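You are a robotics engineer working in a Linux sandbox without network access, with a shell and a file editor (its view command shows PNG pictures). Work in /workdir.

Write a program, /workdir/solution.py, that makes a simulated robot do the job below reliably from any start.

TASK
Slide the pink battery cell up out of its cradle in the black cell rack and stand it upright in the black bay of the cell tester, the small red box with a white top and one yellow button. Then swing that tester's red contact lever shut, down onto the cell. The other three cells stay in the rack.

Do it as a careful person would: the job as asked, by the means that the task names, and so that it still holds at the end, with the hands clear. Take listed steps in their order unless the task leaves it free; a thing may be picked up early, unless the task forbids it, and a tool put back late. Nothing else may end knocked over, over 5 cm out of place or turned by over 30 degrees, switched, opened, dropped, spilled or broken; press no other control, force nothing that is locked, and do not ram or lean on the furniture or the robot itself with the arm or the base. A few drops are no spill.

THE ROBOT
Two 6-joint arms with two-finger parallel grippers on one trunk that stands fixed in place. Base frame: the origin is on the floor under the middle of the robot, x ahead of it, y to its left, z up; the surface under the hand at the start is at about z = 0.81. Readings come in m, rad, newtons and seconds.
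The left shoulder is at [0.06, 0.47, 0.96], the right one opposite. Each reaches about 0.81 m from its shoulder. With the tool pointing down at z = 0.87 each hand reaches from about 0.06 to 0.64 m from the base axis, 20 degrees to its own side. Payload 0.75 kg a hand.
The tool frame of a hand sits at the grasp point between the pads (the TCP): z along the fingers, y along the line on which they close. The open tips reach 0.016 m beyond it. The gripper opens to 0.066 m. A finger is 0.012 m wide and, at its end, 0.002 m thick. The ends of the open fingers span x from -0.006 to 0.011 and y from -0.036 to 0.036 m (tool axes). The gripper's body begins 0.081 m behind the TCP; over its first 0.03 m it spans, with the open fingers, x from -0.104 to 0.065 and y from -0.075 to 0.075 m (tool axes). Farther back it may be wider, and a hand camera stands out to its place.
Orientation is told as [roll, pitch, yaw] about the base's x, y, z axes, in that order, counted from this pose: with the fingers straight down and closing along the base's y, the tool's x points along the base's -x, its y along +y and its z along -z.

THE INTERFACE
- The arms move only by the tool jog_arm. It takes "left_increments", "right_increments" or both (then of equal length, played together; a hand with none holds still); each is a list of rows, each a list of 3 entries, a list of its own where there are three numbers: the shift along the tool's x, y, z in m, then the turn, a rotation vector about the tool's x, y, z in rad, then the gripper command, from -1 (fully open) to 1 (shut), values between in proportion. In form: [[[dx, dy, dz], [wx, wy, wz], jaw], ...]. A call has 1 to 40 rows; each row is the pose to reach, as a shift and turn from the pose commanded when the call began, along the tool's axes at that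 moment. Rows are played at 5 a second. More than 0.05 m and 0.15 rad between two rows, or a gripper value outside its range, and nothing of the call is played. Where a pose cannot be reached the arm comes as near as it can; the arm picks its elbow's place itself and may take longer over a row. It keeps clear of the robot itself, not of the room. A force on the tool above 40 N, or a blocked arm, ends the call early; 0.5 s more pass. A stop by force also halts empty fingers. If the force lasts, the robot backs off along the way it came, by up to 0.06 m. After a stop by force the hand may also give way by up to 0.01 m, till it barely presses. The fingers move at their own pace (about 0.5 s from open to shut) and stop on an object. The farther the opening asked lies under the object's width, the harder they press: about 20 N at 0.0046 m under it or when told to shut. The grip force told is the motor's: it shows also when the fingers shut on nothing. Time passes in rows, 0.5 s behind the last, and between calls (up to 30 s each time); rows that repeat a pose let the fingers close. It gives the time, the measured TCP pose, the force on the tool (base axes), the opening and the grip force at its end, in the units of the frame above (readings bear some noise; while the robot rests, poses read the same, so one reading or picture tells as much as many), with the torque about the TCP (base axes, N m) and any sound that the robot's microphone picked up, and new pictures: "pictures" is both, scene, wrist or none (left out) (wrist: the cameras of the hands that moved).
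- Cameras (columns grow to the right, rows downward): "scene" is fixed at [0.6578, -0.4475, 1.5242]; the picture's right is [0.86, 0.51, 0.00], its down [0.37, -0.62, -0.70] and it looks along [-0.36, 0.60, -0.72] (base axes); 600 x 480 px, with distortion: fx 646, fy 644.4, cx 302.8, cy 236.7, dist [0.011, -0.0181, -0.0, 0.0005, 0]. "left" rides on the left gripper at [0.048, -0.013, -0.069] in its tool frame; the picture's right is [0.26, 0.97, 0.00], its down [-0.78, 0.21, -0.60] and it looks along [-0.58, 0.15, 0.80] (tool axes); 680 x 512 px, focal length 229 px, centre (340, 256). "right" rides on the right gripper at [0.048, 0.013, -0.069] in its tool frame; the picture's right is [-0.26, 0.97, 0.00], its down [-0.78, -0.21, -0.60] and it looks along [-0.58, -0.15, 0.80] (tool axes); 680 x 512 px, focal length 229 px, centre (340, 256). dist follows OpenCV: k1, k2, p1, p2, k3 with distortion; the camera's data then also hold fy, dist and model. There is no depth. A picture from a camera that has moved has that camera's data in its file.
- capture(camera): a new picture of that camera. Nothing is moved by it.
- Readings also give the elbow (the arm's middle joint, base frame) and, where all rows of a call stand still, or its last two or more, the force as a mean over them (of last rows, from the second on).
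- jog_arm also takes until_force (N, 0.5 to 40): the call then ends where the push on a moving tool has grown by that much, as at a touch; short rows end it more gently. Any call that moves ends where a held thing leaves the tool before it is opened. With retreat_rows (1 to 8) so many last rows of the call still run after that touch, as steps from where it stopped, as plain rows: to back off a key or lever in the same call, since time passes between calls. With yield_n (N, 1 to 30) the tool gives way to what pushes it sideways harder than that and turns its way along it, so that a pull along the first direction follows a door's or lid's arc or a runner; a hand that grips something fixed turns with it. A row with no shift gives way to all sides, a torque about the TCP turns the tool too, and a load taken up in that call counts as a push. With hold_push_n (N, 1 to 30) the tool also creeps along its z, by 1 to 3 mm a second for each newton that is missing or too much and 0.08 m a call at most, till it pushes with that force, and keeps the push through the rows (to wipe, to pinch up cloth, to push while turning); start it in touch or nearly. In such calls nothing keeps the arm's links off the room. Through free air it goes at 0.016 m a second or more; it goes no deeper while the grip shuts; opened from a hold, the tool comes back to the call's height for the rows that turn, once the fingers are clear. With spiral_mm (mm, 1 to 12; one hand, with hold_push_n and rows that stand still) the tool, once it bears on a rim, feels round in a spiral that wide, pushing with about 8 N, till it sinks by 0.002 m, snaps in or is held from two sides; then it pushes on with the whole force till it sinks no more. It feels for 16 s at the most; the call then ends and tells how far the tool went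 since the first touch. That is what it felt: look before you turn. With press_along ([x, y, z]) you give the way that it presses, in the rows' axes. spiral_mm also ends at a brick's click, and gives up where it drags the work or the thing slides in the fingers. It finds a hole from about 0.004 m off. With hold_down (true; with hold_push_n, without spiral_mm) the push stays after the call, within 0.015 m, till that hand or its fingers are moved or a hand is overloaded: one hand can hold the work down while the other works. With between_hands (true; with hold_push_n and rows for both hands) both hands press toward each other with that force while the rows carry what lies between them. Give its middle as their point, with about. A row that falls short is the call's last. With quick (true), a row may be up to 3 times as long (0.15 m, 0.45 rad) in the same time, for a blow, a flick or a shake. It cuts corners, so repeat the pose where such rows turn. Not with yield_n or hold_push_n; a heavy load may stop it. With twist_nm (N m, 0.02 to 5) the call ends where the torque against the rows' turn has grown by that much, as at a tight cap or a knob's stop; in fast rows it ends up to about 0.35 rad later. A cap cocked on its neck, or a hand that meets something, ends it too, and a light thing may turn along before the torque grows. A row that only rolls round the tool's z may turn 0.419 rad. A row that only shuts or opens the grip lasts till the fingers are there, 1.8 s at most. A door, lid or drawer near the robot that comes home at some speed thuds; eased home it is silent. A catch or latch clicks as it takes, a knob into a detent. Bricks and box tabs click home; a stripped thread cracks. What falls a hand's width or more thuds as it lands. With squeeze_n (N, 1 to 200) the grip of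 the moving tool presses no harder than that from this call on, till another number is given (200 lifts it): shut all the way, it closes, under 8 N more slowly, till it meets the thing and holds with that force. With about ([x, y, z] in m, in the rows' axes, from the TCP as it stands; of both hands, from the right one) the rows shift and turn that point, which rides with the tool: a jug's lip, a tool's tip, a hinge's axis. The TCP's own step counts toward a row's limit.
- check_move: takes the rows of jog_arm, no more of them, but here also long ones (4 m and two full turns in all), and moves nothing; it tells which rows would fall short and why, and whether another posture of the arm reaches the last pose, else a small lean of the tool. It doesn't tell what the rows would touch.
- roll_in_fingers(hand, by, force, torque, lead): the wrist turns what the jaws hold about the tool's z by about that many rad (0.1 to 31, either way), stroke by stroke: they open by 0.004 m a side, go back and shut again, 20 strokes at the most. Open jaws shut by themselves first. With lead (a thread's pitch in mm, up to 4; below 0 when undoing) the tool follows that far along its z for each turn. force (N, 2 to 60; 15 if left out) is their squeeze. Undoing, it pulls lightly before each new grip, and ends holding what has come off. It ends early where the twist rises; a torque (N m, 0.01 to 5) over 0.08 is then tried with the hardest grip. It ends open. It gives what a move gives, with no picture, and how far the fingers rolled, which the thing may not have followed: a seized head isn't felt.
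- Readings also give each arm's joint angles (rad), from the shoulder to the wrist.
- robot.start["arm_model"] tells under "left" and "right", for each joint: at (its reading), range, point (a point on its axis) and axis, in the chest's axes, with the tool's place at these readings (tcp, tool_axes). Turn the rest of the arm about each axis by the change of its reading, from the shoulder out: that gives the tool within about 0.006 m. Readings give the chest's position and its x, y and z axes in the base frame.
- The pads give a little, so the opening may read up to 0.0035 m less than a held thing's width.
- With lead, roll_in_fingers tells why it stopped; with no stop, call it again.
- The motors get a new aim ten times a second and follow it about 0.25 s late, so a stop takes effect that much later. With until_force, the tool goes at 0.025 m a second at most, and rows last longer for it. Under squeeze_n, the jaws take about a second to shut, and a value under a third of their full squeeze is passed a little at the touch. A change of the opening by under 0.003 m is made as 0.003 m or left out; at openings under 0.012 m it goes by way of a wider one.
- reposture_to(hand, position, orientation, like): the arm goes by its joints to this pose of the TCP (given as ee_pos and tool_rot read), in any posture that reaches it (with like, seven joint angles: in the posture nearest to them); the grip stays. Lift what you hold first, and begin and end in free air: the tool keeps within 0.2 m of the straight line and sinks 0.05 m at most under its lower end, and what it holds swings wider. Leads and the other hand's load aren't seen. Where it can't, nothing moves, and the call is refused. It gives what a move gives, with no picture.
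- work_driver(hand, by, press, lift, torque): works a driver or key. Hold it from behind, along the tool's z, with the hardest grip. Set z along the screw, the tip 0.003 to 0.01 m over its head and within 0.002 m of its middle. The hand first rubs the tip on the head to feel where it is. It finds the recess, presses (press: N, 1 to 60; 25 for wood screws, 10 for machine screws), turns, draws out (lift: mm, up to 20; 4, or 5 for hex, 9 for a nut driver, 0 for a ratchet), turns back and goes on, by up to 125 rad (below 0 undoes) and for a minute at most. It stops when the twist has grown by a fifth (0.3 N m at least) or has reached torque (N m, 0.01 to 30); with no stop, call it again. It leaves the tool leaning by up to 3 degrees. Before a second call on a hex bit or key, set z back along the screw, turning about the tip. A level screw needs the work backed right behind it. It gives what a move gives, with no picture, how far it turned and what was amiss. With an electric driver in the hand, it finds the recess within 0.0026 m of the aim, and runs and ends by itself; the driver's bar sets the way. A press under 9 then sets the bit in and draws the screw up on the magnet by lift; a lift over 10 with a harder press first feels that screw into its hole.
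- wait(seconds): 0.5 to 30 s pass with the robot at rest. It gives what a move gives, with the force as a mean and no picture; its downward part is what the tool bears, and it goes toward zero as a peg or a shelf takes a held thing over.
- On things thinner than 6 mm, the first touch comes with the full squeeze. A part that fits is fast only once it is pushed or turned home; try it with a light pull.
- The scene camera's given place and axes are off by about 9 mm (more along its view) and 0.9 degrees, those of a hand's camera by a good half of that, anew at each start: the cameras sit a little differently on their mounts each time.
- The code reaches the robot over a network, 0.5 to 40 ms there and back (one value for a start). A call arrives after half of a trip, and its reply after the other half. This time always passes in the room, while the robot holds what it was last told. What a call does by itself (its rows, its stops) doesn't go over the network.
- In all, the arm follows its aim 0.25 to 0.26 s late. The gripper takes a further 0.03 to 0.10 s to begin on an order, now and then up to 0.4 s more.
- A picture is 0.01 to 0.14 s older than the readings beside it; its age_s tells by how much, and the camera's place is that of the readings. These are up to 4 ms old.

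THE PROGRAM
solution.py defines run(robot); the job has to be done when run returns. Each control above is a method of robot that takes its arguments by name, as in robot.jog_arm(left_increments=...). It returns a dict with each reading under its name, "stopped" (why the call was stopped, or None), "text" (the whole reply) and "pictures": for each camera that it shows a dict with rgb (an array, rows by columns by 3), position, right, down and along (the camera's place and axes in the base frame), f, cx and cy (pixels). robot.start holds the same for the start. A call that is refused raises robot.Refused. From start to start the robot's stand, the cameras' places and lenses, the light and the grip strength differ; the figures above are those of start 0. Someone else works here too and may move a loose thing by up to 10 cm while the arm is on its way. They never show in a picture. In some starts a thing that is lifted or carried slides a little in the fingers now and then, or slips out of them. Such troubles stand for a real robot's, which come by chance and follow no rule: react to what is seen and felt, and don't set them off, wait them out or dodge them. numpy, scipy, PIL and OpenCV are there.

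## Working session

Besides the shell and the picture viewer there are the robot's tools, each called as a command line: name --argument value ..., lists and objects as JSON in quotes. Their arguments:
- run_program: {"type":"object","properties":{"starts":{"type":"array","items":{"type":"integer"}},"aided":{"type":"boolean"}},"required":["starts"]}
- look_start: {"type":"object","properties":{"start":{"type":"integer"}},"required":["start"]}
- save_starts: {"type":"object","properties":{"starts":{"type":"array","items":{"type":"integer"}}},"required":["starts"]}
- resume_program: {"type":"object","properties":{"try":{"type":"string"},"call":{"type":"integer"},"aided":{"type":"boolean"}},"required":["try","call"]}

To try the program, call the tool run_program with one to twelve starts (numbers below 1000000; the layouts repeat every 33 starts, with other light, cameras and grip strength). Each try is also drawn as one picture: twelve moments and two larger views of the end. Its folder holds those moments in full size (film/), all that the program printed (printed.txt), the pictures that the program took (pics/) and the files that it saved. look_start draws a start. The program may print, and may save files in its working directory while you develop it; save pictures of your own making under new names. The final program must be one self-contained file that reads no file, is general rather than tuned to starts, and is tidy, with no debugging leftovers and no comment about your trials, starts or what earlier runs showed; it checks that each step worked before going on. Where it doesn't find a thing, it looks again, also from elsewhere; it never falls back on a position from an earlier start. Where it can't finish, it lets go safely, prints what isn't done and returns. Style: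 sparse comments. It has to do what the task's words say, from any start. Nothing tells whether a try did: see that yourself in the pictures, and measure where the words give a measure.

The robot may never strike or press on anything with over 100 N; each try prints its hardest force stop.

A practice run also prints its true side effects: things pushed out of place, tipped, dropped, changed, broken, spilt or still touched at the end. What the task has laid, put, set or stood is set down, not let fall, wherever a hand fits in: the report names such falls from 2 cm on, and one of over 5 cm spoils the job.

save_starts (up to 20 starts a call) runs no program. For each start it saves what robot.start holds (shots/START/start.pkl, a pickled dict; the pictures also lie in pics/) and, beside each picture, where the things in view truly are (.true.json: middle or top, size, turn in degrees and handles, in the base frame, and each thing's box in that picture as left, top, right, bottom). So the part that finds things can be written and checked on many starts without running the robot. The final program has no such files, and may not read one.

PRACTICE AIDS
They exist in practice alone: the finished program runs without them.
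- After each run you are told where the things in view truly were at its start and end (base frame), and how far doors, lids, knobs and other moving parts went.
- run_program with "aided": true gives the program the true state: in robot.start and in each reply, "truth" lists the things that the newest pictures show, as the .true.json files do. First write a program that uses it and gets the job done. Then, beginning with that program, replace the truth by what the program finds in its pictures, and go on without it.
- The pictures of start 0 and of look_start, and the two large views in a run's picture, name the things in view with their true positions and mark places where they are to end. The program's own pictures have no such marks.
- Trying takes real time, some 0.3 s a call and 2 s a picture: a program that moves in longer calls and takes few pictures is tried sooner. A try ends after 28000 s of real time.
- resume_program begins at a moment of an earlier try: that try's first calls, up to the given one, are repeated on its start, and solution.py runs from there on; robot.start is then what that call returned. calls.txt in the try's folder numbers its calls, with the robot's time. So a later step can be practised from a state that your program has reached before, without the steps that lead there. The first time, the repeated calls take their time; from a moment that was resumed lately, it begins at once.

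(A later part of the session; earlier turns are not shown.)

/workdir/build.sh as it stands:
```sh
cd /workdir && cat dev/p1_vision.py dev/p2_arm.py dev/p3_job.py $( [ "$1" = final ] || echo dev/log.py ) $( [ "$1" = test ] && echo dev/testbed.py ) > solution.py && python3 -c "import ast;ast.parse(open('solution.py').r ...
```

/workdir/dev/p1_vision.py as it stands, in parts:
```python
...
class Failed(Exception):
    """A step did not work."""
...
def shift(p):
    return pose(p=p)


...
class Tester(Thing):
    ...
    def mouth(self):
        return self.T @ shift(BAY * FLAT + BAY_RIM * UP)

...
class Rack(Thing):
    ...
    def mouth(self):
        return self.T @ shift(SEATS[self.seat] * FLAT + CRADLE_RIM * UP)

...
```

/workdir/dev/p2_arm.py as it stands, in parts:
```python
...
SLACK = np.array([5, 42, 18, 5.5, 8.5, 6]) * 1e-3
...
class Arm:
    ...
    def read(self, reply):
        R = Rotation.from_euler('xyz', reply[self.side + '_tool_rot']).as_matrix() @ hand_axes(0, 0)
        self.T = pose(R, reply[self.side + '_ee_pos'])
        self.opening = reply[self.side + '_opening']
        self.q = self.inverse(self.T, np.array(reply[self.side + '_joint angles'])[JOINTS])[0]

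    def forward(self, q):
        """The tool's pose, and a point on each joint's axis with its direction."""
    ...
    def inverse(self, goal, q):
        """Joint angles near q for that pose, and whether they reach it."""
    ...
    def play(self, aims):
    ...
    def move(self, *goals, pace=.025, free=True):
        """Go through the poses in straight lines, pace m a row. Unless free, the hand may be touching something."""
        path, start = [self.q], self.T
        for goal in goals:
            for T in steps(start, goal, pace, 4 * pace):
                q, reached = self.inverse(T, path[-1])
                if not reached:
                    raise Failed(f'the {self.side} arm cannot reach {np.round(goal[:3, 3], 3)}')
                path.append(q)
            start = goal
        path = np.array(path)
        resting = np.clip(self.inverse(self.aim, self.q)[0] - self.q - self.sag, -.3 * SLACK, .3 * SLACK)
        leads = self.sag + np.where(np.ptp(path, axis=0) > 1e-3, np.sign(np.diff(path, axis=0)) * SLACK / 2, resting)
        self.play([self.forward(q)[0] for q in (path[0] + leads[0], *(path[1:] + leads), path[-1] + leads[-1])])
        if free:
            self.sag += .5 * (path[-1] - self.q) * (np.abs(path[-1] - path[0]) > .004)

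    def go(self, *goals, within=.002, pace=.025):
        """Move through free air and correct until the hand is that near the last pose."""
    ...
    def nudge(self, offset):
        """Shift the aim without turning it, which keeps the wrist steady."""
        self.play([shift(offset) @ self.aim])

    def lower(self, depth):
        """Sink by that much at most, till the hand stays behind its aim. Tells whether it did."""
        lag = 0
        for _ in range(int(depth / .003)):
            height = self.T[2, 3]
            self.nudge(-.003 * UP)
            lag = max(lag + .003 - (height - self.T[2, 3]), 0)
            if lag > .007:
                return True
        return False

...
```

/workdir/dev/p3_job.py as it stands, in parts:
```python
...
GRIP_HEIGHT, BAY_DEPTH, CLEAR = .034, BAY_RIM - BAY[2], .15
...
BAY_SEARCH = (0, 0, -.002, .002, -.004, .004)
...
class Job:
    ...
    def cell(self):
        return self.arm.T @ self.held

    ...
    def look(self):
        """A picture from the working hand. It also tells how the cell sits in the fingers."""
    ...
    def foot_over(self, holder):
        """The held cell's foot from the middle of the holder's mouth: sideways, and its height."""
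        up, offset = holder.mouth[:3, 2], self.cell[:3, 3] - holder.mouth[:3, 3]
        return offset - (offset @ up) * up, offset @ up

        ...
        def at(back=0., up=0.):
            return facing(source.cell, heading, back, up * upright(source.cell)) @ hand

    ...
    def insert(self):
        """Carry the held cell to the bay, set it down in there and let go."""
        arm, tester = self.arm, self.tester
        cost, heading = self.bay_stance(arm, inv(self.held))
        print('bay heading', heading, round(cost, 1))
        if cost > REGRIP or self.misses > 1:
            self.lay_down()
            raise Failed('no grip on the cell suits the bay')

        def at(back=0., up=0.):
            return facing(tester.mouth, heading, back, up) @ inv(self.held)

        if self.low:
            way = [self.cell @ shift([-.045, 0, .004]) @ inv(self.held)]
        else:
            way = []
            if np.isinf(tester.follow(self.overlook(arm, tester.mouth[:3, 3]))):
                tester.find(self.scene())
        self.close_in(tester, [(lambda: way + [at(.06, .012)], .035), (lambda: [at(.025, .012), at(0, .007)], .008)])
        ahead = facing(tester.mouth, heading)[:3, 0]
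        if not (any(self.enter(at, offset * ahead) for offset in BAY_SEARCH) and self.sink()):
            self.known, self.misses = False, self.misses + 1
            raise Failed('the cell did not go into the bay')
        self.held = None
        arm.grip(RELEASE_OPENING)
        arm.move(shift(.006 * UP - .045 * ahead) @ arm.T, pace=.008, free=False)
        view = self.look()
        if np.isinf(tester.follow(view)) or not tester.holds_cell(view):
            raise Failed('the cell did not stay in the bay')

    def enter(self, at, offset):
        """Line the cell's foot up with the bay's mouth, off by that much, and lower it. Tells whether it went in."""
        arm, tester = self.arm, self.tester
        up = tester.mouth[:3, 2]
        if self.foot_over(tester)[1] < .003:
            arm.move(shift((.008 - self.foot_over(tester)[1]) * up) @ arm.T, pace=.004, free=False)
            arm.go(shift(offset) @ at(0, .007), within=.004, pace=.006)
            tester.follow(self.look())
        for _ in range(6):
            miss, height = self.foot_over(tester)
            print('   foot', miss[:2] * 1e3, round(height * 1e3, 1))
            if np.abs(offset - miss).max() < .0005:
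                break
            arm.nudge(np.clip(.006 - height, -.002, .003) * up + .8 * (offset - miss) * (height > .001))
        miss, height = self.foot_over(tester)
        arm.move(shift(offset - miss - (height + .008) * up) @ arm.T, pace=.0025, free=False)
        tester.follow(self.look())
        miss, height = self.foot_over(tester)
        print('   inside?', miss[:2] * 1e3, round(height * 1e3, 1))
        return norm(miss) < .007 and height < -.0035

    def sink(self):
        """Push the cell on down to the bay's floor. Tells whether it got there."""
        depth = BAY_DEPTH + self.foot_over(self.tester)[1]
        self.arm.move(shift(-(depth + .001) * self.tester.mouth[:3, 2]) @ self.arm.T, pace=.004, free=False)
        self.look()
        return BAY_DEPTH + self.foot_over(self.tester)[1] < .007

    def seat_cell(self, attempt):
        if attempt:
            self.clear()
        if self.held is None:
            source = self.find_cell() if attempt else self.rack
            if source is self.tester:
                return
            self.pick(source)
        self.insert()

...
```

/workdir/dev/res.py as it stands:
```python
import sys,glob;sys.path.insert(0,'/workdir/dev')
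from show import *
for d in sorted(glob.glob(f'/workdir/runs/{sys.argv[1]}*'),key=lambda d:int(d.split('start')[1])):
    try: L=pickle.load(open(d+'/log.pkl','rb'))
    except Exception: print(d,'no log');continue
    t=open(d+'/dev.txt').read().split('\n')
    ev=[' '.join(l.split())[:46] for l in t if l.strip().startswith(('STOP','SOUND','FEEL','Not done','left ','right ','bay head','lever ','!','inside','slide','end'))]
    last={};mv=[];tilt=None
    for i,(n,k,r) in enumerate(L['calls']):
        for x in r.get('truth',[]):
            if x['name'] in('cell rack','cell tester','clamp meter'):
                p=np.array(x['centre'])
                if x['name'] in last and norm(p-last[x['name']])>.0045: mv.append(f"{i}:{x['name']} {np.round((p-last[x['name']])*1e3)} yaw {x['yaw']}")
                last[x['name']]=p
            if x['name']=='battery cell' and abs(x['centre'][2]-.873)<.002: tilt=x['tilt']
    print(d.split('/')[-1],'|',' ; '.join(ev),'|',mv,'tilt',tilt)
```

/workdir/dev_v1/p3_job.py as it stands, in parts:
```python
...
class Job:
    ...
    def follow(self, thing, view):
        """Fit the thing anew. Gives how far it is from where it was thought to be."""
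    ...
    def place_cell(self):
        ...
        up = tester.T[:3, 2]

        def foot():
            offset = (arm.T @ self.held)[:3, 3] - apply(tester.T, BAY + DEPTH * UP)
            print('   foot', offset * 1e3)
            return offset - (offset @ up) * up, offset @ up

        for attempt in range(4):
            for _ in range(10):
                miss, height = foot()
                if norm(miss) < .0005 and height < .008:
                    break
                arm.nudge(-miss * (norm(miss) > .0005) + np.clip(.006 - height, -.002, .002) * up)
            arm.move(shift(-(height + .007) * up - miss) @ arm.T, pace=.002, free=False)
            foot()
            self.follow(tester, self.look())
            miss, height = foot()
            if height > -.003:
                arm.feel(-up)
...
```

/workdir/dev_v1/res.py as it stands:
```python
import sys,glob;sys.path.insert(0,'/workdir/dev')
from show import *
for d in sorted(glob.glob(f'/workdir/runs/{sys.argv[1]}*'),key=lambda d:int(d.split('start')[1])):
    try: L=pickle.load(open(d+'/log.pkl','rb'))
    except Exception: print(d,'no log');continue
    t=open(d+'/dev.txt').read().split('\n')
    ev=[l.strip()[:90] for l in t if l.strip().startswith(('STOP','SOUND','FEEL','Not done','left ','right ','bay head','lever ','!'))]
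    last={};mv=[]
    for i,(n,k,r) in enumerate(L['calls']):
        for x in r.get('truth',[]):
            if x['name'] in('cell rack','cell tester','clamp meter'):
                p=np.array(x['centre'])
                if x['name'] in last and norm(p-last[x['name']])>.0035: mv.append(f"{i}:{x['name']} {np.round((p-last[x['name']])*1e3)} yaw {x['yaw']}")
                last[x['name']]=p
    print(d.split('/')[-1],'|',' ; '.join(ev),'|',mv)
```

```bash
cd /workdir && python3 - <<'E'
s=open('dev/p2_arm.py').read()
def rep(a,b):
    global s
    assert s.count(a)==1,a
    s=s.replace(a,b)
rep('''        resting = np.clip(self.inverse(self.aim, self.q)[0] - self.q - self.sag, -.3 * SLACK, .3 * SLACK)
        leads = self.sag + np.where(np.ptp(path, axis=0) > 1e-3, np.sign(np.diff(path, axis=0)) * SLACK / 2, resting)
''','''        # Near things, joints that hardly take part keep their lead: a new one would jolt the hand sideways.
        least, bound = (.001, .3 * SLACK) if free else (.006, SLACK)
        resting = np.clip(self.inverse(self.aim, self.q)[0] - self.q - self.sag, -bound, bound)
        leads = self.sag + np.where(np.ptp(path, axis=0) > least, np.sign(np.diff(path, axis=0)) * SLACK / 2, resting)
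''')
open('dev/p2_arm.py','w').write(s)
s=open('dev/p3_job.py').read()
rep('''        for _ in range(6):
            miss, height = self.foot_over(tester)
''','''        for _ in range(10):
            miss, height = self.foot_over(tester)
''')
rep('''np.abs(offset - miss).max() < .0005''','''np.abs(offset - miss).max() < .0006''')
rep('''        miss, height = self.foot_over(tester)
        arm.move(shift(offset - miss - (height + .008) * up) @ arm.T''','''        arm.move(shift(-(self.foot_over(tester)[1] + .008) * up) @ arm.T''')
open('dev/p3_job.py','w').write(s)
E
cat > dev/testbed.py <<'E'


# ---- development test-bed: rehearse the descent in free air above the bay
_enter = Job.enter
def enter(self, at, offset):
    if not getattr(self, 'tested', 0):
        self.tested = 1
        arm, tester = self.arm, self.tester
        up = tester.mouth[:3, 2]
        for k in range(5):
            arm.move(shift((.024 - self.foot_over(tester)[1]) * up) @ arm.T, pace=.004, free=False)
            arm.go(at(.002 * (k % 3 - 1), .023), within=.004, pace=.006)
            offs = self.foot_over(tester)[0] * 0
            for n in range(10):
                miss, height = self.foot_over(tester)
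                if np.abs(miss).max() < .0006:
                    break
                arm.nudge(np.clip(.022 - height, -.002, .003) * up - .8 * miss)
            m0, h0 = self.foot_over(tester)
            arm.move(shift(-(h0 - .008) * up) @ arm.T, pace=.0025, free=False)
            m1, h1 = self.foot_over(tester)
            print('! drift', n, m0[:2] * 1e3, round(h0 * 1e3, 1), '->', m1[:2] * 1e3, round(h1 * 1e3, 1))
    return _enter(self, at, offset)
Job.enter = enter
E
cp dev/testbed.py dev/testbed_drift.py; sh build.sh test
```

```text
(no output)
```

run_program --starts '[25,27,42,43]' --aided true

```text
start 25: the program ran to its end; ended at 167 s after 136 calls; force stops 0; side effects: none; picture: runs/022_start25/film.png
truly, at the start (base frame, m): battery cell middle [0.522, 0.13, 0.849], turned -90.0 degrees; cell tester bay top [0.535, -0.022, 0.841], turned -90.0 degrees; cell tester bay contact lever middle [0.535, 0.009, 0.93], turned to 95.0 degrees (shut 0.0, open 95.0); cell tester test button middle [0.54, -0.082, 0.843], slid to -0.0 (shut 0.0, open 0.003); second power console emergency stop button middle [0.67, 0.585, 0.89], slid to 0.0 (shut 0.0, open 0.008); battery cell middle [0.522, 0.084, 0.849], turned -90.0 degrees; cell tester middle [0.57, -0.05, 0.862], turned -90.0 degrees; clamp meter second range knob middle [0.525, -0.315, 0.854], turned to 0.0 degrees (shut 0.0, open 150.0); clamp meter middle [0.526, -0.317, 0.827], turned -168.0 degrees
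truly, at the end (base frame, m): battery cell middle [0.536, -0.024, 0.873], turned -91.0 degrees; cell tester bay top [0.536, -0.023, 0.841], turned -90.0 degrees; cell tester bay contact lever middle [0.536, -0.016, 0.91], turned to 0.7 degrees (shut 0.0, open 95.0); clamp meter second range knob middle [0.525, -0.315, 0.854], turned to 0.0 degrees (shut 0.0, open 150.0); clamp meter middle [0.526, -0.317, 0.827], turned -168.0 degrees; second clamp meter jaw trigger middle [0.56, -0.361, 0.827], turned to -0.0 degrees (shut 0.0, open 28.0); battery cell middle [0.522, 0.178, 0.849], turned -91.0 degrees; second power console direct voltage knob middle [0.691, -0.34, 0.93], turned to 0.0 degrees (shut 0.0, open 240.0); battery cell middle [0.578, 0.177, 0.849], turned -91.0 degrees; second power console voltage knob middle [0.691, 0.27, 0.925], turned to -0.0 degrees (shut 0.0, open 228.0); second desk right drawer middle [0.482, -0.29, 0.691], slid to 0.0 (shut 0.0, open 0.32); battery cell middle [0.521, 0.086, 0.849], turned -91.0 degrees; cell rack middle [0.549, 0.132, 0.823], turned -91.0 degrees; second desk left drawer middle [0.482, 0.31, 0.691], slid to 0.0 (shut 0.0, open 0.32); second power console direct current switch middle [0.695, -0.24, 0.91], turned to -7.0 degrees (shut -7.0, open 7.0); second power console start button middle [0.695, 0.462, 0.89], slid to -0.0 (shut 0.0, open 0.003)
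truly, parts that move: cell tester bay contact lever turns from 0 (shut) to 95 (open) degrees: 95 at the start, 0.7 to 95 on the way, 0.7 at the end; cell tester test button slides from 0 (shut) to 3 (open) mm: -0 at the start, -0 to -0 on the way, -0 at the end; second power console emergency stop button slides from 0 (shut) to 8 (open) mm: 0 at the start, 0 to 0 on the way, 0 at the end; clamp meter second range knob turns from 0 (shut) to 150 (open) degrees: 0 at the start, 0 to 0 on the way, 0 at the end; second clamp meter jaw trigger turns from 0 (shut) to 28 (open) degrees: -0 at the start, -0 to -0 on the way, -0 at the end; second power console direct voltage knob turns from 0 (shut) to 240 (open) degrees: 0 at the start, 0 to 0 on the way, 0 at the end; second desk right drawer slides from 0 (shut) to 320 (open) mm: 0 at the start, 0 to 0 on the way, 0 at the end; second power console direct current switch turns from -7 (shut) to 7 (open) degrees: -7 at the start, -7 to -7 on the way, -7 at the end
! drift 6 [-0.4 -0.2] 22.4 -> [0.5 0.3] 9.0
 ! drift 0 [-0.5 -0.5] 20.8 -> [ 1.9 -1.5] 12.1
 ! drift 3 [-0.2 -0.5] 26.0 -> [ 2.3 -1.4] 16.4
 ! drift 7 [ 0.1 -0.4] 24.1 -> [ 0.9 -0.8] 12.7
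 ! drift 8 [0.5 0.1] 23.8 -> [2.1 0.1] 12.7
 ! the cell did not go into the bay
 Done: the pink cell stands in the bay and the lever is shut.

start 27: the program ran to its end; ended at 110 s after 82 calls; force stops 0; side effects: none; picture: runs/022_start27/film.png
truly, at the start (base frame, m): battery cell middle [0.522, 0.13, 0.849], turned -90.0 degrees; cell tester bay top [0.535, -0.022, 0.841], turned -90.0 degrees; cell tester bay contact lever middle [0.535, 0.009, 0.93], turned to 95.0 degrees (shut 0.0, open 95.0); battery cell middle [0.522, 0.084, 0.849], turned -90.0 degrees; battery cell middle [0.522, 0.176, 0.849], turned -90.0 degrees; cell tester test button middle [0.54, -0.082, 0.843], slid to -0.0 (shut 0.0, open 0.003); cell rack middle [0.55, 0.13, 0.823], turned -90.0 degrees; battery cell middle [0.578, 0.176, 0.849], turned -90.0 degrees; clamp meter second range knob middle [0.525, -0.315, 0.854], turned to 0.0 degrees (shut 0.0, open 150.0); clamp meter middle [0.526, -0.317, 0.827], turned -168.0 degrees; cell tester middle [0.57, -0.05, 0.862], turned -90.0 degrees; second clamp meter jaw trigger middle [0.56, -0.361, 0.827], turned to -0.0 degrees (shut 0.0, open 28.0); second power console voltage knob middle [0.691, 0.27, 0.925], turned to -0.0 degrees (shut 0.0, open 228.0); second power console direct current switch middle [0.695, -0.24, 0.91], turned to -7.0 degrees (shut -7.0, open 7.0); second desk right drawer middle [0.482, -0.29, 0.691], slid to 0.0 (shut 0.0, open 0.32); second desk left drawer middle [0.482, 0.31, 0.691], slid to 0.0 (shut 0.0, open 0.32)
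truly, at the end (base frame, m): battery cell middle [0.535, -0.022, 0.873], turned -93.0 degrees; cell tester bay top [0.535, -0.022, 0.841], turned -90.0 degrees; cell tester bay contact lever middle [0.535, -0.015, 0.911], turned to 0.9 degrees (shut 0.0, open 95.0); clamp meter second range knob middle [0.525, -0.315, 0.854], turned to 0.0 degrees (shut 0.0, open 150.0); clamp meter middle [0.526, -0.317, 0.827], turned -168.0 degrees; second clamp meter jaw trigger middle [0.56, -0.361, 0.827], turned to -0.0 degrees (shut 0.0, open 28.0); battery cell middle [0.522, 0.176, 0.849], turned -90.0 degrees; battery cell middle [0.578, 0.176, 0.849], turned -90.0 degrees; second power console direct voltage knob middle [0.691, -0.34, 0.93], turned to 0.0 degrees (shut 0.0, open 240.0); second power console voltage knob middle [0.691, 0.27, 0.925], turned to -0.0 degrees (shut 0.0, open 228.0); second power console start button middle [0.695, 0.462, 0.89], slid to -0.0 (shut 0.0, open 0.003); battery cell middle [0.522, 0.084, 0.849], turned -90.0 degrees; second desk right drawer middle [0.482, -0.29, 0.691], slid to 0.0 (shut 0.0, open 0.32); cell rack middle [0.55, 0.13, 0.823], turned -90.0 degrees; second power console direct current switch middle [0.695, -0.24, 0.91], turned to -7.0 degrees (shut -7.0, open 7.0); second power console stop button middle [0.695, 0.52, 0.89], slid to -0.0 (shut 0.0, open 0.003)
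truly, parts that move: cell tester bay contact lever turns from 0 (shut) to 95 (open) degrees: 95 at the start, 0.6 to 95 on the way, 0.9 at the end; cell tester test button slides from 0 (shut) to 3 (open) mm: -0 at the start, -0 to -0 on the way, -0 at the end; clamp meter second range knob turns from 0 (shut) to 150 (open) degrees: 0 at the start, 0 to 0 on the way, 0 at the end; second clamp meter jaw trigger turns from 0 (shut) to 28 (open) degrees: -0 at the start, -0 to -0 on the way, -0 at the end; second power console voltage knob turns from 0 (shut) to 228 (open) degrees: -0 at the start, -0 to -0 on the way, -0 at the end; second power console direct current switch turns from -7 (shut) to 7 (open) degrees: -7 at the start, -7 to -7 on the way, -7 at the end; second desk right drawer slides from 0 (shut) to 320 (open) mm: 0 at the start, 0 to 0 on the way, 0 at the end; second desk left drawer slides from 0 (shut) to 320 (open) mm: 0 at the start, 0 to 0 on the way, 0 at the end
! drift 4 [-0.1  0.3] 20.2 -> [-0.1 -0.8] 14.1
 ! drift 3 [ 0.5 -0.2] 23.7 -> [0.5 0.7] 9.2
 ! drift 9 [ 0.2 -0.1] 24.3 -> [-0.2  0.7] 8.4
 ! drift 3 [-0.3  0.3] 21.4 -> [-1.5  1.4] 9.8
 ! drift 2 [-0.4  0.3] 23.2 -> [-0.4  1.3] 6.7
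 Done: the pink cell stands in the bay and the lever is shut.

start 42: the program ran to its end; ended at 112 s after 80 calls; force stops 0; side effects: none; picture: runs/022_start42/film.png
truly, at the start (base frame, m): battery cell middle [0.522, 0.08, 0.849], turned -90.0 degrees; cell tester bay top [0.535, -0.072, 0.841], turned -90.0 degrees; cell tester bay contact lever middle [0.535, -0.041, 0.93], turned to 95.0 degrees (shut 0.0, open 95.0); cell tester test button middle [0.54, -0.132, 0.843], slid to -0.0 (shut 0.0, open 0.003); battery cell middle [0.522, 0.126, 0.849], turned -90.0 degrees; battery cell middle [0.522, 0.034, 0.849], turned -90.0 degrees; cell tester middle [0.57, -0.1, 0.862], turned -90.0 degrees; clamp meter second range knob middle [0.525, -0.365, 0.854], turned to 0.0 degrees (shut 0.0, open 150.0); cell rack middle [0.55, 0.08, 0.823], turned -90.0 degrees; clamp meter middle [0.526, -0.367, 0.827], turned -168.0 degrees; battery cell middle [0.578, 0.126, 0.849], turned -90.0 degrees; second clamp meter jaw trigger middle [0.56, -0.411, 0.827], turned to -0.0 degrees (shut 0.0, open 28.0); second power console direct current switch middle [0.695, -0.29, 0.91], turned to -7.0 degrees (shut -7.0, open 7.0)
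truly, at the end (base frame, m): battery cell middle [0.534, -0.072, 0.873], turned -97.0 degrees; cell tester bay top [0.535, -0.072, 0.841], turned -90.0 degrees; cell tester bay contact lever middle [0.535, -0.065, 0.911], turned to 0.9 degrees (shut 0.0, open 95.0); clamp meter second range knob middle [0.525, -0.365, 0.854], turned to 0.0 degrees (shut 0.0, open 150.0); clamp meter middle [0.526, -0.367, 0.827], turned -168.0 degrees; second clamp meter jaw trigger middle [0.56, -0.411, 0.827], turned to -0.0 degrees (shut 0.0, open 28.0); battery cell middle [0.522, 0.125, 0.849], turned -90.0 degrees; second power console direct voltage knob middle [0.691, -0.39, 0.93], turned to 0.0 degrees (shut 0.0, open 240.0); cell tester test button middle [0.54, -0.132, 0.843], slid to -0.0 (shut 0.0, open 0.003); second desk right drawer middle [0.482, -0.34, 0.691], slid to 0.0 (shut 0.0, open 0.32); second power console direct current switch middle [0.695, -0.29, 0.91], turned to -7.0 degrees (shut -7.0, open 7.0); second power console start button middle [0.695, 0.412, 0.89], slid to -0.0 (shut 0.0, open 0.003); second power console emergency stop button middle [0.67, 0.535, 0.89], slid to 0.0 (shut 0.0, open 0.008); battery cell middle [0.578, 0.125, 0.849], turned -90.0 degrees; second power console stop button middle [0.695, 0.47, 0.89], slid to -0.0 (shut 0.0, open 0.003); second power console voltage knob middle [0.691, 0.22, 0.925], turned to -0.0 degrees (shut 0.0, open 228.0)
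truly, parts that move: cell tester bay contact lever turns from 0 (shut) to 95 (open) degrees: 95 at the start, 0.5 to 95 on the way, 0.9 at the end; cell tester test button slides from 0 (shut) to 3 (open) mm: -0 at the start, -0 to -0 on the way, -0 at the end; clamp meter second range knob turns from 0 (shut) to 150 (open) degrees: 0 at the start, 0 to 0 on the way, 0 at the end; second clamp meter jaw trigger turns from 0 (shut) to 28 (open) degrees: -0 at the start, -0 to -0 on the way, -0 at the end; second power console direct current switch turns from -7 (shut) to 7 (open) degrees: -7 at the start, -7 to -7 on the way, -7 at the end; second power console direct voltage knob turns from 0 (shut) to 240 (open) degrees: 0 at the start, 0 to 0 on the way, 0 at the end; second desk right drawer slides from 0 (shut) to 320 (open) mm: 0 at the start, 0 to 0 on the way, 0 at the end; second power console voltage knob turns from 0 (shut) to 228 (open) degrees: -0 at the start, -0 to -0 on the way, -0 at the end
! drift 3 [0.1 0.3] 21.0 -> [0.6 0.9] 9.0
 ! drift 6 [0.4 0.3] 23.2 -> [0.2 2.5] 9.9
 ! drift 4 [-0.2  0.2] 25.1 -> [1.5 1.2] 11.1
 ! drift 3 [-0.  -0.4] 18.9 -> [-1.  -0.7] 4.7
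 ! drift 0 [0.2 0.6] 22.8 -> [0.9 1.9] 9.2
 Done: the pink cell stands in the bay and the lever is shut.

start 43: the program ran to its end; ended at 138 s after 105 calls; force stops 0; side effects: none; picture: runs/022_start43/film.png
truly, at the start (base frame, m): battery cell middle [0.522, 0.18, 0.849], turned -90.0 degrees; cell tester bay top [0.535, 0.028, 0.841], turned -90.0 degrees; cell tester bay contact lever middle [0.535, 0.059, 0.93], turned to 95.0 degrees (shut 0.0, open 95.0); clamp meter second range knob middle [0.525, -0.265, 0.854], turned to 0.0 degrees (shut 0.0, open 150.0); cell tester test button middle [0.54, -0.032, 0.843], slid to -0.0 (shut 0.0, open 0.003); clamp meter middle [0.526, -0.267, 0.827], turned -168.0 degrees; cell tester middle [0.57, 0.0, 0.862], turned -90.0 degrees; second clamp meter jaw trigger middle [0.56, -0.311, 0.827], turned to -0.0 degrees (shut 0.0, open 28.0); battery cell middle [0.522, 0.134, 0.849], turned -90.0 degrees; battery cell middle [0.522, 0.226, 0.849], turned -90.0 degrees; second power console direct current switch middle [0.695, -0.19, 0.91], turned to -7.0 degrees (shut -7.0, open 7.0); second desk right drawer middle [0.482, -0.24, 0.691], slid to 0.0 (shut 0.0, open 0.32); second power console direct voltage knob middle [0.691, -0.29, 0.93], turned to 0.0 degrees (shut 0.0, open 240.0); cell rack middle [0.55, 0.18, 0.823], turned -90.0 degrees; battery cell middle [0.578, 0.226, 0.849], turned -90.0 degrees
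truly, at the end (base frame, m): battery cell middle [0.536, 0.027, 0.873], turned -95.0 degrees; cell tester bay top [0.535, 0.028, 0.841], turned -90.0 degrees; cell tester bay contact lever middle [0.535, 0.035, 0.911], turned to 0.9 degrees (shut 0.0, open 95.0); clamp meter second range knob middle [0.525, -0.265, 0.854], turned to 0.0 degrees (shut 0.0, open 150.0); battery cell middle [0.522, 0.226, 0.849], turned -90.0 degrees; clamp meter middle [0.526, -0.267, 0.827], turned -168.0 degrees; second clamp meter jaw trigger middle [0.56, -0.311, 0.827], turned to -0.0 degrees (shut 0.0, open 28.0); battery cell middle [0.578, 0.226, 0.849], turned -90.0 degrees; battery cell middle [0.522, 0.134, 0.849], turned -90.0 degrees; cell rack middle [0.55, 0.18, 0.823], turned -90.0 degrees; second power console direct voltage knob middle [0.691, -0.29, 0.93], turned to 0.0 degrees (shut 0.0, open 240.0); second power console voltage knob middle [0.691, 0.32, 0.925], turned to -0.0 degrees (shut 0.0, open 228.0); second desk right drawer middle [0.482, -0.24, 0.691], slid to 0.0 (shut 0.0, open 0.32)
truly, parts that move: cell tester bay contact lever turns from 0 (shut) to 95 (open) degrees: 95 at the start, 0.6 to 95 on the way, 0.9 at the end; clamp meter second range knob turns from 0 (shut) to 150 (open) degrees: 0 at the start, 0 to 0 on the way, 0 at the end; cell tester test button slides from 0 (shut) to 3 (open) mm: -0 at the start, -0 to -0 on the way, -0 at the end; second clamp meter jaw trigger turns from 0 (shut) to 28 (open) degrees: -0 at the start, -0 to -0 on the way, -0 at the end; second power console direct current switch turns from -7 (shut) to 7 (open) degrees: -7 at the start, -7 to -7 on the way, -7 at the end; second desk right drawer slides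 from 0 (shut) to 320 (open) mm: 0 at the start, 0 to 0 on the way, 0 at the end; second power console direct voltage knob turns from 0 (shut) to 240 (open) degrees: 0 at the start, 0 to 0 on the way, 0 at the end; second power console voltage knob turns from 0 (shut) to 228 (open) degrees: -0 at the start, -0 to -0 on the way, -0 at the end
! drift 4 [0.2 0.3] 22.2 -> [0.4 0.1] 13.5
 ! drift 0 [ 0.5 -0.3] 24.3 -> [ 1.7 -0.8] 11.2
 ! drift 3 [-0.1 -0.3] 24.4 -> [-0.4 -0.8] 13.1
 ! drift 4 [-0.5  0.2] 21.0 -> [-0.9  1.1] 10.1
 ! drift 3 [0.  0.6] 21.2 -> [-0.8  1.3] 9.2
 ! the cell did not go into the bay
 Done: the pink cell stands in the bay and the lever is shut.
```

```bash
cd /workdir && python3 dev/res.py 022 | sed 's/! drift[^;]*; //g' | cut -c1-900; for s in 25 43; do echo == $s; awk '/! drift/{c++} c>=5' runs/022_start$s/dev.txt | cut -c1-130 | head -42; done
```

```text
022_start25 | left 0 70 ; bay heading 0 1.5 ; inside? [ 1.1 -2. ] -1.1 ; inside? [ 2.2 -1.3] -1.0 ; inside? [-1.3 -1.8] -1.0 ; inside? [ 4.2 -2. ] -1.0 ; inside? [-2.6 -0.3] -1.0 ; inside? [ 5.6 -1.8] -1.0 ; ! the cell did not go into the bay ; bay heading 0 1.3 ; inside? [ 1.1 -1.1] -7.3 ; lever left -12 66 0.2 ; lever angle 2 | [] tilt 0
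022_start27 | left 0 70 ; bay heading -4 1.0 ; inside? [0.8 0.3] -5.6 ; lever left -16 66 0.2 ; lever angle 2 | [] tilt 0
022_start42 | right 16 70 ; bay heading 8 0.0 ; inside? [-0.2 0.3] -7.2 ; lever right 4 62 0.0 ; lever angle 2 | [] tilt 0
022_start43 | left 0 70 ; bay heading 4 0.4 ; inside? [ 1.5 -1. ] -2.3 ; inside? [-0.5 1. ] -4.9 ; ! the cell did not go into the bay ; bay heading 4 0.3 ; slide 70 -3.6 ; inside? [0.6 3.4] -0.8 ; inside? [ 0.3 -0.7] -4.9 ; lever left -8 62 0.0 ; lever angle 3 | [] tilt 0
== 25
! drift 8 [0.5 0.1] 23.8 -> [2.1 0.1] 12.7
   foot [2.1 0.1] 12.7
   foot [ 0.8 -1.4] 12.3
   foot [ 1.  -2.3] 12.9
   foot [-0.2  0.4] 7.6
66 move l [527.5 -25.  895. ] err [ 0.8 -0.7  6.9] 0.7 deg F [-11.3, 18.1, 5.6] q 0.96 0.95
67 fit 13 0.81 [-0.3  0.7 -0.2] [-0.1  0.2  0. ]
   inside? [ 1.1 -2. ] -1.1
68 move l [528.2 -24.9 910.9] err [-1.  -0.6 -1.3] 0.2 deg F [12.7, -19.6, -9.5] q 0.97 0.95
69 move l [527.9 -23.9 909.9] err [-0.2 -0.4  3.1] 0.5 deg F [3.4, -7.0, -9.1] q 0.96 0.96
70 near [ 0.9 -0.1  0.8] [ 0.2 -0.1]
70 fit 13 0.82 [ 0.2 -0.8  0.2] [ 0.1 -0.2  0. ]
   foot [0.1 0. ] 9.9
71 move l [528.  -26.  895.2] err [1.7 0.4 6.7] 0.6 deg F [-12.8, 20.8, 5.7] q 0.94 0.96
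72 fit 13 0.84 [ 0.1  0.9 -0.2] [-0.  0. -0.]
   inside? [ 2.2 -1.3] -1.0
73 move l [529.5 -24.8 910.9] err [-0.5 -0.5 -1.2] 0.4 deg F [13.5, -24.0, -7.4] q 0.95 0.96
74 move l [525.8 -24.  909.8] err [-0.5 -0.4 -0.1] 0.4 deg F [14.2, -23.0, -8.0] q 0.97 0.96
75 near [ 0.5 -0.2  0.8] [ 0.9 -0.3]
75 fit 13 0.83 [-0.1 -0.8  0.2] [ 0.1 -0.  -0.1]
   foot [-2.5  0.6] 6.7
   foot [-2.6  0.5] 6.7
   foot [-2.7  0.7] 6.5
   foot [-2.7  0.7] 6.5
   foot [-2.5  0.2] 7.8
80 move l [525.6 -26.2 895.1] err [ 0.7 -0.3  6.9] 0.8 deg F [-12.3, 20.2, 5.7] q 0.96 0.95
81 fit 13 0.86 [-0.1  0.5 -0.1] [-0.   0.1 -0.1]
   inside? [-1.3 -1.8] -1.0
82 move l [526.1 -25.7 911. ] err [ 0.8 -1.3  4.5] 0.8 deg F [5.0, -6.4, -7.8] q 0.95 0.96
83 move l [529.7 -24.1 909.9] err [-0.  -0.2  3.8] 0.5 deg F [-13.6, 21.0, 2.9] q 0.95 0.95
84 near [ 0.9 -0.2  1. ] [ 0.7 -0.4]
84 fit 13 0.84 [ 0.1 -0.9  0.3] [ 0.  -0.   0.2]
   foot [2.3 0.3] 10.6
85 move l [530.  -26.  895.2] err [ 1.5 -0.4  6.6] 0.5 deg F [-12.5, 20.3, 6.6] q 0.93 0.95
86 fit 13 0.80 [-0.   1.  -0.5] [ 0.  -0.  -0.1]
   inside? [ 4.2 -2. ] -1.0
87 move l [531.3 -25.6 910.7] err [-0.6 -0.4 -4.4] 0.4 deg F [10.6, -19.8, -8.0] q 0.94 0.95
88 move l [523.7 -24.2 909.5] err [-0.3  0.7 -2.7] 0.3 deg F [14.4, -23.7, -7.6] q 0.98 0.96
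89 near [ 0.6 -0.2  0.7] [-0.4 -0.4]
89 fit 13 0.82 [ 0.1 -0.3  0.4] [-0.  0.  0.]
   foot [-4.4  1.3] 3.9
   foot [-5.1  1.5] 4.2
== 43
! drift 3 [0.  0.6] 21.2 -> [-0.8  1.3] 9.2
   foot [-0.8  1.3] 9.2
   foot [-0.8  0.9] 4.7
   foot [-0.5  0.1] 6.5
55 move l [522.6  14.4 895.7] err [ 1.5 -0.2  7.7] 0.7 deg F [-5.7, 6.6, 5.0] q 1.13 1.01
56 fit 13 0.81 [-0.2  0.  -0.4] [-0.1  0.1 -0.2]
   inside? [ 1.5 -1. ] -2.3
57 move l [523.9  14.5 913.7] err [-0.1 -0.  -1.7] 0.4 deg F [0.0, 0.2, -9.2] q 1.13 1.01
58 move l [522.8  15.1 912.7] err [ 0.5 -0.3 -1.3] 0.4 deg F [11.2, -15.8, -8.9] q 1.13 1.01
59 near [-0.   0.1  0.5] [0.7 0.2]
59 fit 13 0.83 [-0.  -0.1  0.2] [ 0.1 -0.   0.1]
   foot [0.5 0.2] 5.1
60 move l [523.6  14.4 898.3] err [-0.9  1.3  2.5] 0.2 deg F [-4.0, 5.7, 4.0] q 1.14 1.01
61 fit 13 0.84 [ 0.1  0.2 -0.1] [-0.2  0.1 -0.1]
   inside? [-0.5  1. ] -4.9
62 move l [523.1  15.1 882.8] err [ 1.2 -1.2  9.9] 1.2 deg F [-2.4, 2.1, 4.7] q 1.13 1.01
! the cell did not go into the bay
64 move l [467.4  10.7 941.5] err [-0.7  1.4  0.8] 0.4 deg F [10.4, -20.6, -7.4] q 1.29 1.10
bay heading 4 0.3
65 move l [ 428.6   28.4 1003.2] err [-0.6  1.   3. ] 0.6 deg F [-0.5, -0.5, -8.9] q 1.17 1.12
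66 near [ 0.   0.  -0.4] [-4.5  0.1]
66 fit 13 0.89 [7.7 6.7 4.3] [ 0.2 -0.7  1.9]
67 move l [469.2  16.3 920.5] err [-0.6 -0.1  3.4] 0.5 deg F [-7.6, 18.5, 2.8] q 1.29 1.05
68 near [-0.7  0.   1.4] [5.8 0.1]
68 fit 13 0.88 [-6.8 -8.3 -2.9] [-0.2  0.4 -1.7]
69 move l [524.2  13.2 912.8] err [-0.3 -0.6  2.4] 0.2 deg F [-13.0, 19.6, 4.2] q 1.11 1.03
slide 70 -3.6
70 near [-0.4 -0.1  0.3] [-2.9 -0.6]
70 fit 13 0.83 [-1.1  1.1 -1. ] [ 0.1  0.2 -0. ]
   foot [ 1.8 -1.4] 6.9
   foot [ 1.8 -1.7] 6.9
   foot [ 1.1 -0.2] 4.2
   foot [-0.1  1.9] 0.8
   foot [-0.1  2.1] 0.7
   foot [-0.2  2.5] 0.5
   foot [-0.8  2.6] -0.3
   foot [-1.   2.8] -0.4
   foot [-0.9  3.2] -0.6
   foot [-1.   3.5] -0.6
81 move l [522.3  16.8 900.2] err [ 0.5 -1.   7. ] 0.9 deg F [-10.8, 19.6, 9.2] q 1.14 1.02
82 fit 13 0.78 [-0.4 -0.2 -0.4] [-0.1  0.1 -0.2]
   inside? [0.6 3.4] -0.8
```

```bash
cd /workdir && python3 - <<'E'
s=open('dev/p2_arm.py').read()
def rep(a,b):
    global s
    assert s.count(a)==1,a
    s=s.replace(a,b)
rep('''        # Near things, joints that hardly take part keep their lead: a new one would jolt the hand sideways.
        least, bound = (.001, .3 * SLACK) if free else (.006, SLACK)
        resting = np.clip(self.inverse(self.aim, self.q)[0] - self.q - self.sag, -bound, bound)
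''','''        # Near things, joints that hardly take part keep their lead: a new one would jolt the hand sideways.
        least, bound = (.001, .3 * SLACK) if free else (.006, SLACK)
        resting = np.clip(self.inverse(self.aim, self.q)[0] - self.q - self.sag, -bound, bound)
''')
rep('''    def lower(self, depth):''','''    def steer(self, point, offset, lean):
        """Shift a point that rides with the hand, and lean it. Sideways, the joints with least slack do most."""
        _, points, axes = self.forward(self.q)
        J = np.c_[np.cross(axes, point - points), axes].T
        vertical = np.linalg.pinv(J, 1e-3)[:, 2] * offset[2]
        sideways = np.linalg.pinv(J[[0, 1, 3, 4]] / SLACK) @ np.r_[offset[:2], lean[:2]] / SLACK
        self.play([self.forward(self.inverse(self.aim, self.q)[0] + vertical + sideways)[0]])

    def lower(self, depth):''')
open('dev/p2_arm.py','w').write(s)
s=open('dev/p3_job.py').read()
a=s.index("    def enter(self, at");b=s.index("    def seat_cell")
s=s[:a]+'''    def enter(self, offset):
        """Lower the cell that far off the bay's middle. Tells whether it reached the floor."""
        arm, tester = self.arm, self.tester
        for _ in range(3):
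            height = self.foot_over(tester)[1]
            if height < .004:
                arm.move(shift((.011 - height) * tester.mouth[:3, 2]) @ arm.T, pace=.004, free=False)
        for level in (.004, .001 - BAY_DEPTH):
            self.descend(offset, level)
            if tester.follow(self.look()) > .008:
                raise Failed(f'the {tester.name} is not where it was')
        miss, height = self.foot_over(tester)
        print('   inside?', miss[:2] * 1e3, round(height * 1e3, 1))
        return norm(miss) < .007 and height < .007 - BAY_DEPTH

    def descend(self, offset, level):
        """Sink step by step, keeping the cell in line, till its foot is at that level or rests on something."""
        up, lag = self.tester.mouth[:3, 2], 0
        for _ in range(40):
            miss, height = self.foot_over(self.tester)
            print('   foot', miss[:2] * 1e3, round(height * 1e3, 1), np.degrees(np.cross(self.cell[:3, 2], up)[:2]), round(lag * 1e3, 1))
            if height < level or lag > .009:
                break
            wrong = (offset - miss) * (height > -.003)
            step = .0015 * (norm(wrong) < .0007 or height < .001) if -.003 < height < .007 else .003
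            self.arm.steer(self.cell[:3, 3], .8 * wrong - step * up, .6 * np.cross(self.cell[:3, 2], up))
            lag = max(lag + step - height + self.foot_over(self.tester)[1], 0) * (height < .003)

'''+s[b:]
rep('''        if not (any(self.enter(at, offset * ahead) for offset in BAY_SEARCH) and self.sink()):''','''        if not any(self.enter(offset * ahead) for offset in BAY_SEARCH):''')
rep("at(0, .007)], .008)])","at(0, .01)], .008)])")
open('dev/p3_job.py','w').write(s)
E
sh build.sh
```

```text
(no output)
```

run_program --starts '[25,43,42]' --aided true

```text
start 25: the program ran to its end; ended at 73 s after 55 calls; force stops 0; side effects: none; picture: runs/023_start25/film.png
truly, at the start (base frame, m): battery cell middle [0.522, 0.13, 0.849], turned -90.0 degrees; cell tester bay top [0.535, -0.022, 0.841], turned -90.0 degrees; cell tester bay contact lever middle [0.535, 0.009, 0.93], turned to 95.0 degrees (shut 0.0, open 95.0); cell tester test button middle [0.54, -0.082, 0.843], slid to -0.0 (shut 0.0, open 0.003); second power console emergency stop button middle [0.67, 0.585, 0.89], slid to 0.0 (shut 0.0, open 0.008); battery cell middle [0.522, 0.084, 0.849], turned -90.0 degrees; cell tester middle [0.57, -0.05, 0.862], turned -90.0 degrees; clamp meter second range knob middle [0.525, -0.315, 0.854], turned to 0.0 degrees (shut 0.0, open 150.0); clamp meter middle [0.526, -0.317, 0.827], turned -168.0 degrees
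truly, at the end (base frame, m): battery cell middle [0.536, -0.023, 0.873], turned -90.0 degrees; cell tester bay top [0.535, -0.022, 0.841], turned -90.0 degrees; cell tester bay contact lever middle [0.535, -0.015, 0.91], turned to 0.7 degrees (shut 0.0, open 95.0); clamp meter second range knob middle [0.525, -0.315, 0.854], turned to 0.0 degrees (shut 0.0, open 150.0); clamp meter middle [0.526, -0.317, 0.827], turned -168.0 degrees; second clamp meter jaw trigger middle [0.56, -0.361, 0.827], turned to -0.0 degrees (shut 0.0, open 28.0); battery cell middle [0.521, 0.178, 0.849], turned -91.0 degrees; second power console direct voltage knob middle [0.691, -0.34, 0.93], turned to 0.0 degrees (shut 0.0, open 240.0); battery cell middle [0.577, 0.177, 0.849], turned -91.0 degrees; second power console voltage knob middle [0.691, 0.27, 0.925], turned to -0.0 degrees (shut 0.0, open 228.0); second desk right drawer middle [0.482, -0.29, 0.691], slid to 0.0 (shut 0.0, open 0.32); battery cell middle [0.52, 0.086, 0.849], turned -91.0 degrees; cell rack middle [0.549, 0.132, 0.823], turned -91.0 degrees; second desk left drawer middle [0.482, 0.31, 0.691], slid to 0.0 (shut 0.0, open 0.32); second power console direct current switch middle [0.695, -0.24, 0.91], turned to -7.0 degrees (shut -7.0, open 7.0); second power console start button middle [0.695, 0.462, 0.89], slid to -0.0 (shut 0.0, open 0.003)
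truly, parts that move: cell tester bay contact lever turns from 0 (shut) to 95 (open) degrees: 95 at the start, 0.7 to 95 on the way, 0.7 at the end; cell tester test button slides from 0 (shut) to 3 (open) mm: -0 at the start, -0 to -0 on the way, -0 at the end; second power console emergency stop button slides from 0 (shut) to 8 (open) mm: 0 at the start, 0 to 0 on the way, 0 at the end; clamp meter second range knob turns from 0 (shut) to 150 (open) degrees: 0 at the start, 0 to 0 on the way, 0 at the end; second clamp meter jaw trigger turns from 0 (shut) to 28 (open) degrees: -0 at the start, -0 to -0 on the way, -0 at the end; second power console direct voltage knob turns from 0 (shut) to 240 (open) degrees: 0 at the start, 0 to 0 on the way, 0 at the end; second desk right drawer slides from 0 (shut) to 320 (open) mm: 0 at the start, 0 to 0 on the way, 0 at the end; second power console direct current switch turns from -7 (shut) to 7 (open) degrees: -7 at the start, -7 to -7 on the way, -7 at the end
Done: the pink cell stands in the bay and the lever is shut.

start 43: the program ran to its end; ended at 163 s after 179 calls; force stops 0; side effects: none; picture: runs/023_start43/film.png
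truly, at the start (base frame, m): battery cell middle [0.522, 0.18, 0.849], turned -90.0 degrees; cell tester bay top [0.535, 0.028, 0.841], turned -90.0 degrees; cell tester bay contact lever middle [0.535, 0.059, 0.93], turned to 95.0 degrees (shut 0.0, open 95.0); clamp meter second range knob middle [0.525, -0.265, 0.854], turned to 0.0 degrees (shut 0.0, open 150.0); cell tester test button middle [0.54, -0.032, 0.843], slid to -0.0 (shut 0.0, open 0.003); clamp meter middle [0.526, -0.267, 0.827], turned -168.0 degrees; cell tester middle [0.57, 0.0, 0.862], turned -90.0 degrees; second clamp meter jaw trigger middle [0.56, -0.311, 0.827], turned to -0.0 degrees (shut 0.0, open 28.0); battery cell middle [0.522, 0.134, 0.849], turned -90.0 degrees; battery cell middle [0.522, 0.226, 0.849], turned -90.0 degrees; second power console direct current switch middle [0.695, -0.19, 0.91], turned to -7.0 degrees (shut -7.0, open 7.0); second desk right drawer middle [0.482, -0.24, 0.691], slid to 0.0 (shut 0.0, open 0.32); second power console direct voltage knob middle [0.691, -0.29, 0.93], turned to 0.0 degrees (shut 0.0, open 240.0); cell rack middle [0.55, 0.18, 0.823], turned -90.0 degrees; battery cell middle [0.578, 0.226, 0.849], turned -90.0 degrees
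truly, at the end (base frame, m): battery cell middle [0.536, 0.028, 0.873], turned -92.0 degrees; cell tester bay top [0.535, 0.028, 0.841], turned -90.0 degrees; cell tester bay contact lever middle [0.535, 0.036, 0.911], turned to 0.9 degrees (shut 0.0, open 95.0); clamp meter second range knob middle [0.525, -0.265, 0.854], turned to 0.0 degrees (shut 0.0, open 150.0); battery cell middle [0.522, 0.227, 0.849], turned -90.0 degrees; clamp meter middle [0.526, -0.267, 0.827], turned -168.0 degrees; second clamp meter jaw trigger middle [0.56, -0.311, 0.827], turned to -0.0 degrees (shut 0.0, open 28.0); battery cell middle [0.578, 0.227, 0.849], turned -90.0 degrees; battery cell middle [0.521, 0.135, 0.849], turned -90.0 degrees; cell rack middle [0.549, 0.181, 0.823], turned -90.0 degrees; second power console direct voltage knob middle [0.691, -0.29, 0.93], turned to 0.0 degrees (shut 0.0, open 240.0); second power console voltage knob middle [0.691, 0.32, 0.925], turned to -0.0 degrees (shut 0.0, open 228.0); second desk right drawer middle [0.482, -0.24, 0.691], slid to 0.0 (shut 0.0, open 0.32); second power console start button middle [0.695, 0.512, 0.89], slid to -0.0 (shut 0.0, open 0.003)
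truly, parts that move: cell tester bay contact lever turns from 0 (shut) to 95 (open) degrees: 95 at the start, 0.5 to 95 on the way, 0.9 at the end; clamp meter second range knob turns from 0 (shut) to 150 (open) degrees: 0 at the start, 0 to 0 on the way, 0 at the end; cell tester test button slides from 0 (shut) to 3 (open) mm: -0 at the start, -0 to -0 on the way, -0 at the end; second clamp meter jaw trigger turns from 0 (shut) to 28 (open) degrees: -0 at the start, -0 to -0 on the way, -0 at the end; second power console direct current switch turns from -7 (shut) to 7 (open) degrees: -7 at the start, -7 to -7 on the way, -7 at the end; second desk right drawer slides from 0 (shut) to 320 (open) mm: 0 at the start, 0 to 0 on the way, 0 at the end; second power console direct voltage knob turns from 0 (shut) to 240 (open) degrees: 0 at the start, 0 to 0 on the way, 0 at the end; second power console voltage knob turns from 0 (shut) to 228 (open) degrees: -0 at the start, -0 to -0 on the way, -0 at the end
Done: the pink cell stands in the bay and the lever is shut.

start 42: the program ran to its end; ended at 132 s after 90 calls; force stops 0; side effects: none; picture: runs/023_start42/film.png
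truly, at the start (base frame, m): battery cell middle [0.522, 0.08, 0.849], turned -90.0 degrees; cell tester bay top [0.535, -0.072, 0.841], turned -90.0 degrees; cell tester bay contact lever middle [0.535, -0.041, 0.93], turned to 95.0 degrees (shut 0.0, open 95.0); cell tester test button middle [0.54, -0.132, 0.843], slid to -0.0 (shut 0.0, open 0.003); battery cell middle [0.522, 0.126, 0.849], turned -90.0 degrees; battery cell middle [0.522, 0.034, 0.849], turned -90.0 degrees; cell tester middle [0.57, -0.1, 0.862], turned -90.0 degrees; clamp meter second range knob middle [0.525, -0.365, 0.854], turned to 0.0 degrees (shut 0.0, open 150.0); cell rack middle [0.55, 0.08, 0.823], turned -90.0 degrees; clamp meter middle [0.526, -0.367, 0.827], turned -168.0 degrees; battery cell middle [0.578, 0.126, 0.849], turned -90.0 degrees; second clamp meter jaw trigger middle [0.56, -0.411, 0.827], turned to -0.0 degrees (shut 0.0, open 28.0); second power console direct current switch middle [0.695, -0.29, 0.91], turned to -7.0 degrees (shut -7.0, open 7.0)
truly, at the end (base frame, m): battery cell middle [0.534, -0.073, 0.873], turned -90.0 degrees; cell tester bay top [0.535, -0.072, 0.841], turned -90.0 degrees; cell tester bay contact lever middle [0.535, -0.065, 0.911], turned to 0.8 degrees (shut 0.0, open 95.0); clamp meter second range knob middle [0.525, -0.365, 0.854], turned to 0.0 degrees (shut 0.0, open 150.0); clamp meter middle [0.526, -0.367, 0.827], turned -168.0 degrees; second clamp meter jaw trigger middle [0.56, -0.411, 0.827], turned to -0.0 degrees (shut 0.0, open 28.0); battery cell middle [0.52, 0.124, 0.849], turned -90.0 degrees; second power console direct voltage knob middle [0.691, -0.39, 0.93], turned to 0.0 degrees (shut 0.0, open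 240.0); cell tester test button middle [0.54, -0.132, 0.843], slid to -0.0 (shut 0.0, open 0.003); second desk right drawer middle [0.482, -0.34, 0.691], slid to 0.0 (shut 0.0, open 0.32); second power console direct current switch middle [0.695, -0.29, 0.91], turned to -7.0 degrees (shut -7.0, open 7.0); second power console start button middle [0.695, 0.412, 0.89], slid to -0.0 (shut 0.0, open 0.003); second power console emergency stop button middle [0.67, 0.535, 0.89], slid to 0.0 (shut 0.0, open 0.008); battery cell middle [0.576, 0.125, 0.849], turned -90.0 degrees; second power console stop button middle [0.695, 0.47, 0.89], slid to -0.0 (shut 0.0, open 0.003); second power console voltage knob middle [0.691, 0.22, 0.925], turned to -0.0 degrees (shut 0.0, open 228.0)
truly, parts that move: cell tester bay contact lever turns from 0 (shut) to 95 (open) degrees: 95 at the start, 0.5 to 95 on the way, 0.8 at the end; cell tester test button slides from 0 (shut) to 3 (open) mm: -0 at the start, -0 to -0 on the way, -0 at the end; clamp meter second range knob turns from 0 (shut) to 150 (open) degrees: 0 at the start, 0 to 0 on the way, 0 at the end; second clamp meter jaw trigger turns from 0 (shut) to 28 (open) degrees: -0 at the start, -0 to -0 on the way, -0 at the end; second power console direct current switch turns from -7 (shut) to 7 (open) degrees: -7 at the start, -7 to -7 on the way, -7 at the end; second power console direct voltage knob turns from 0 (shut) to 240 (open) degrees: 0 at the start, 0 to 0 on the way, 0 at the end; second desk right drawer slides from 0 (shut) to 320 (open) mm: 0 at the start, 0 to 0 on the way, 0 at the end; second power console voltage knob turns from 0 (shut) to 228 (open) degrees: -0 at the start, -0 to -0 on the way, -0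 at the end
! the cell slid in the fingers
 ! the cell tester is not where it was
 Done: the pink cell stands in the bay and the lever is shut.
```

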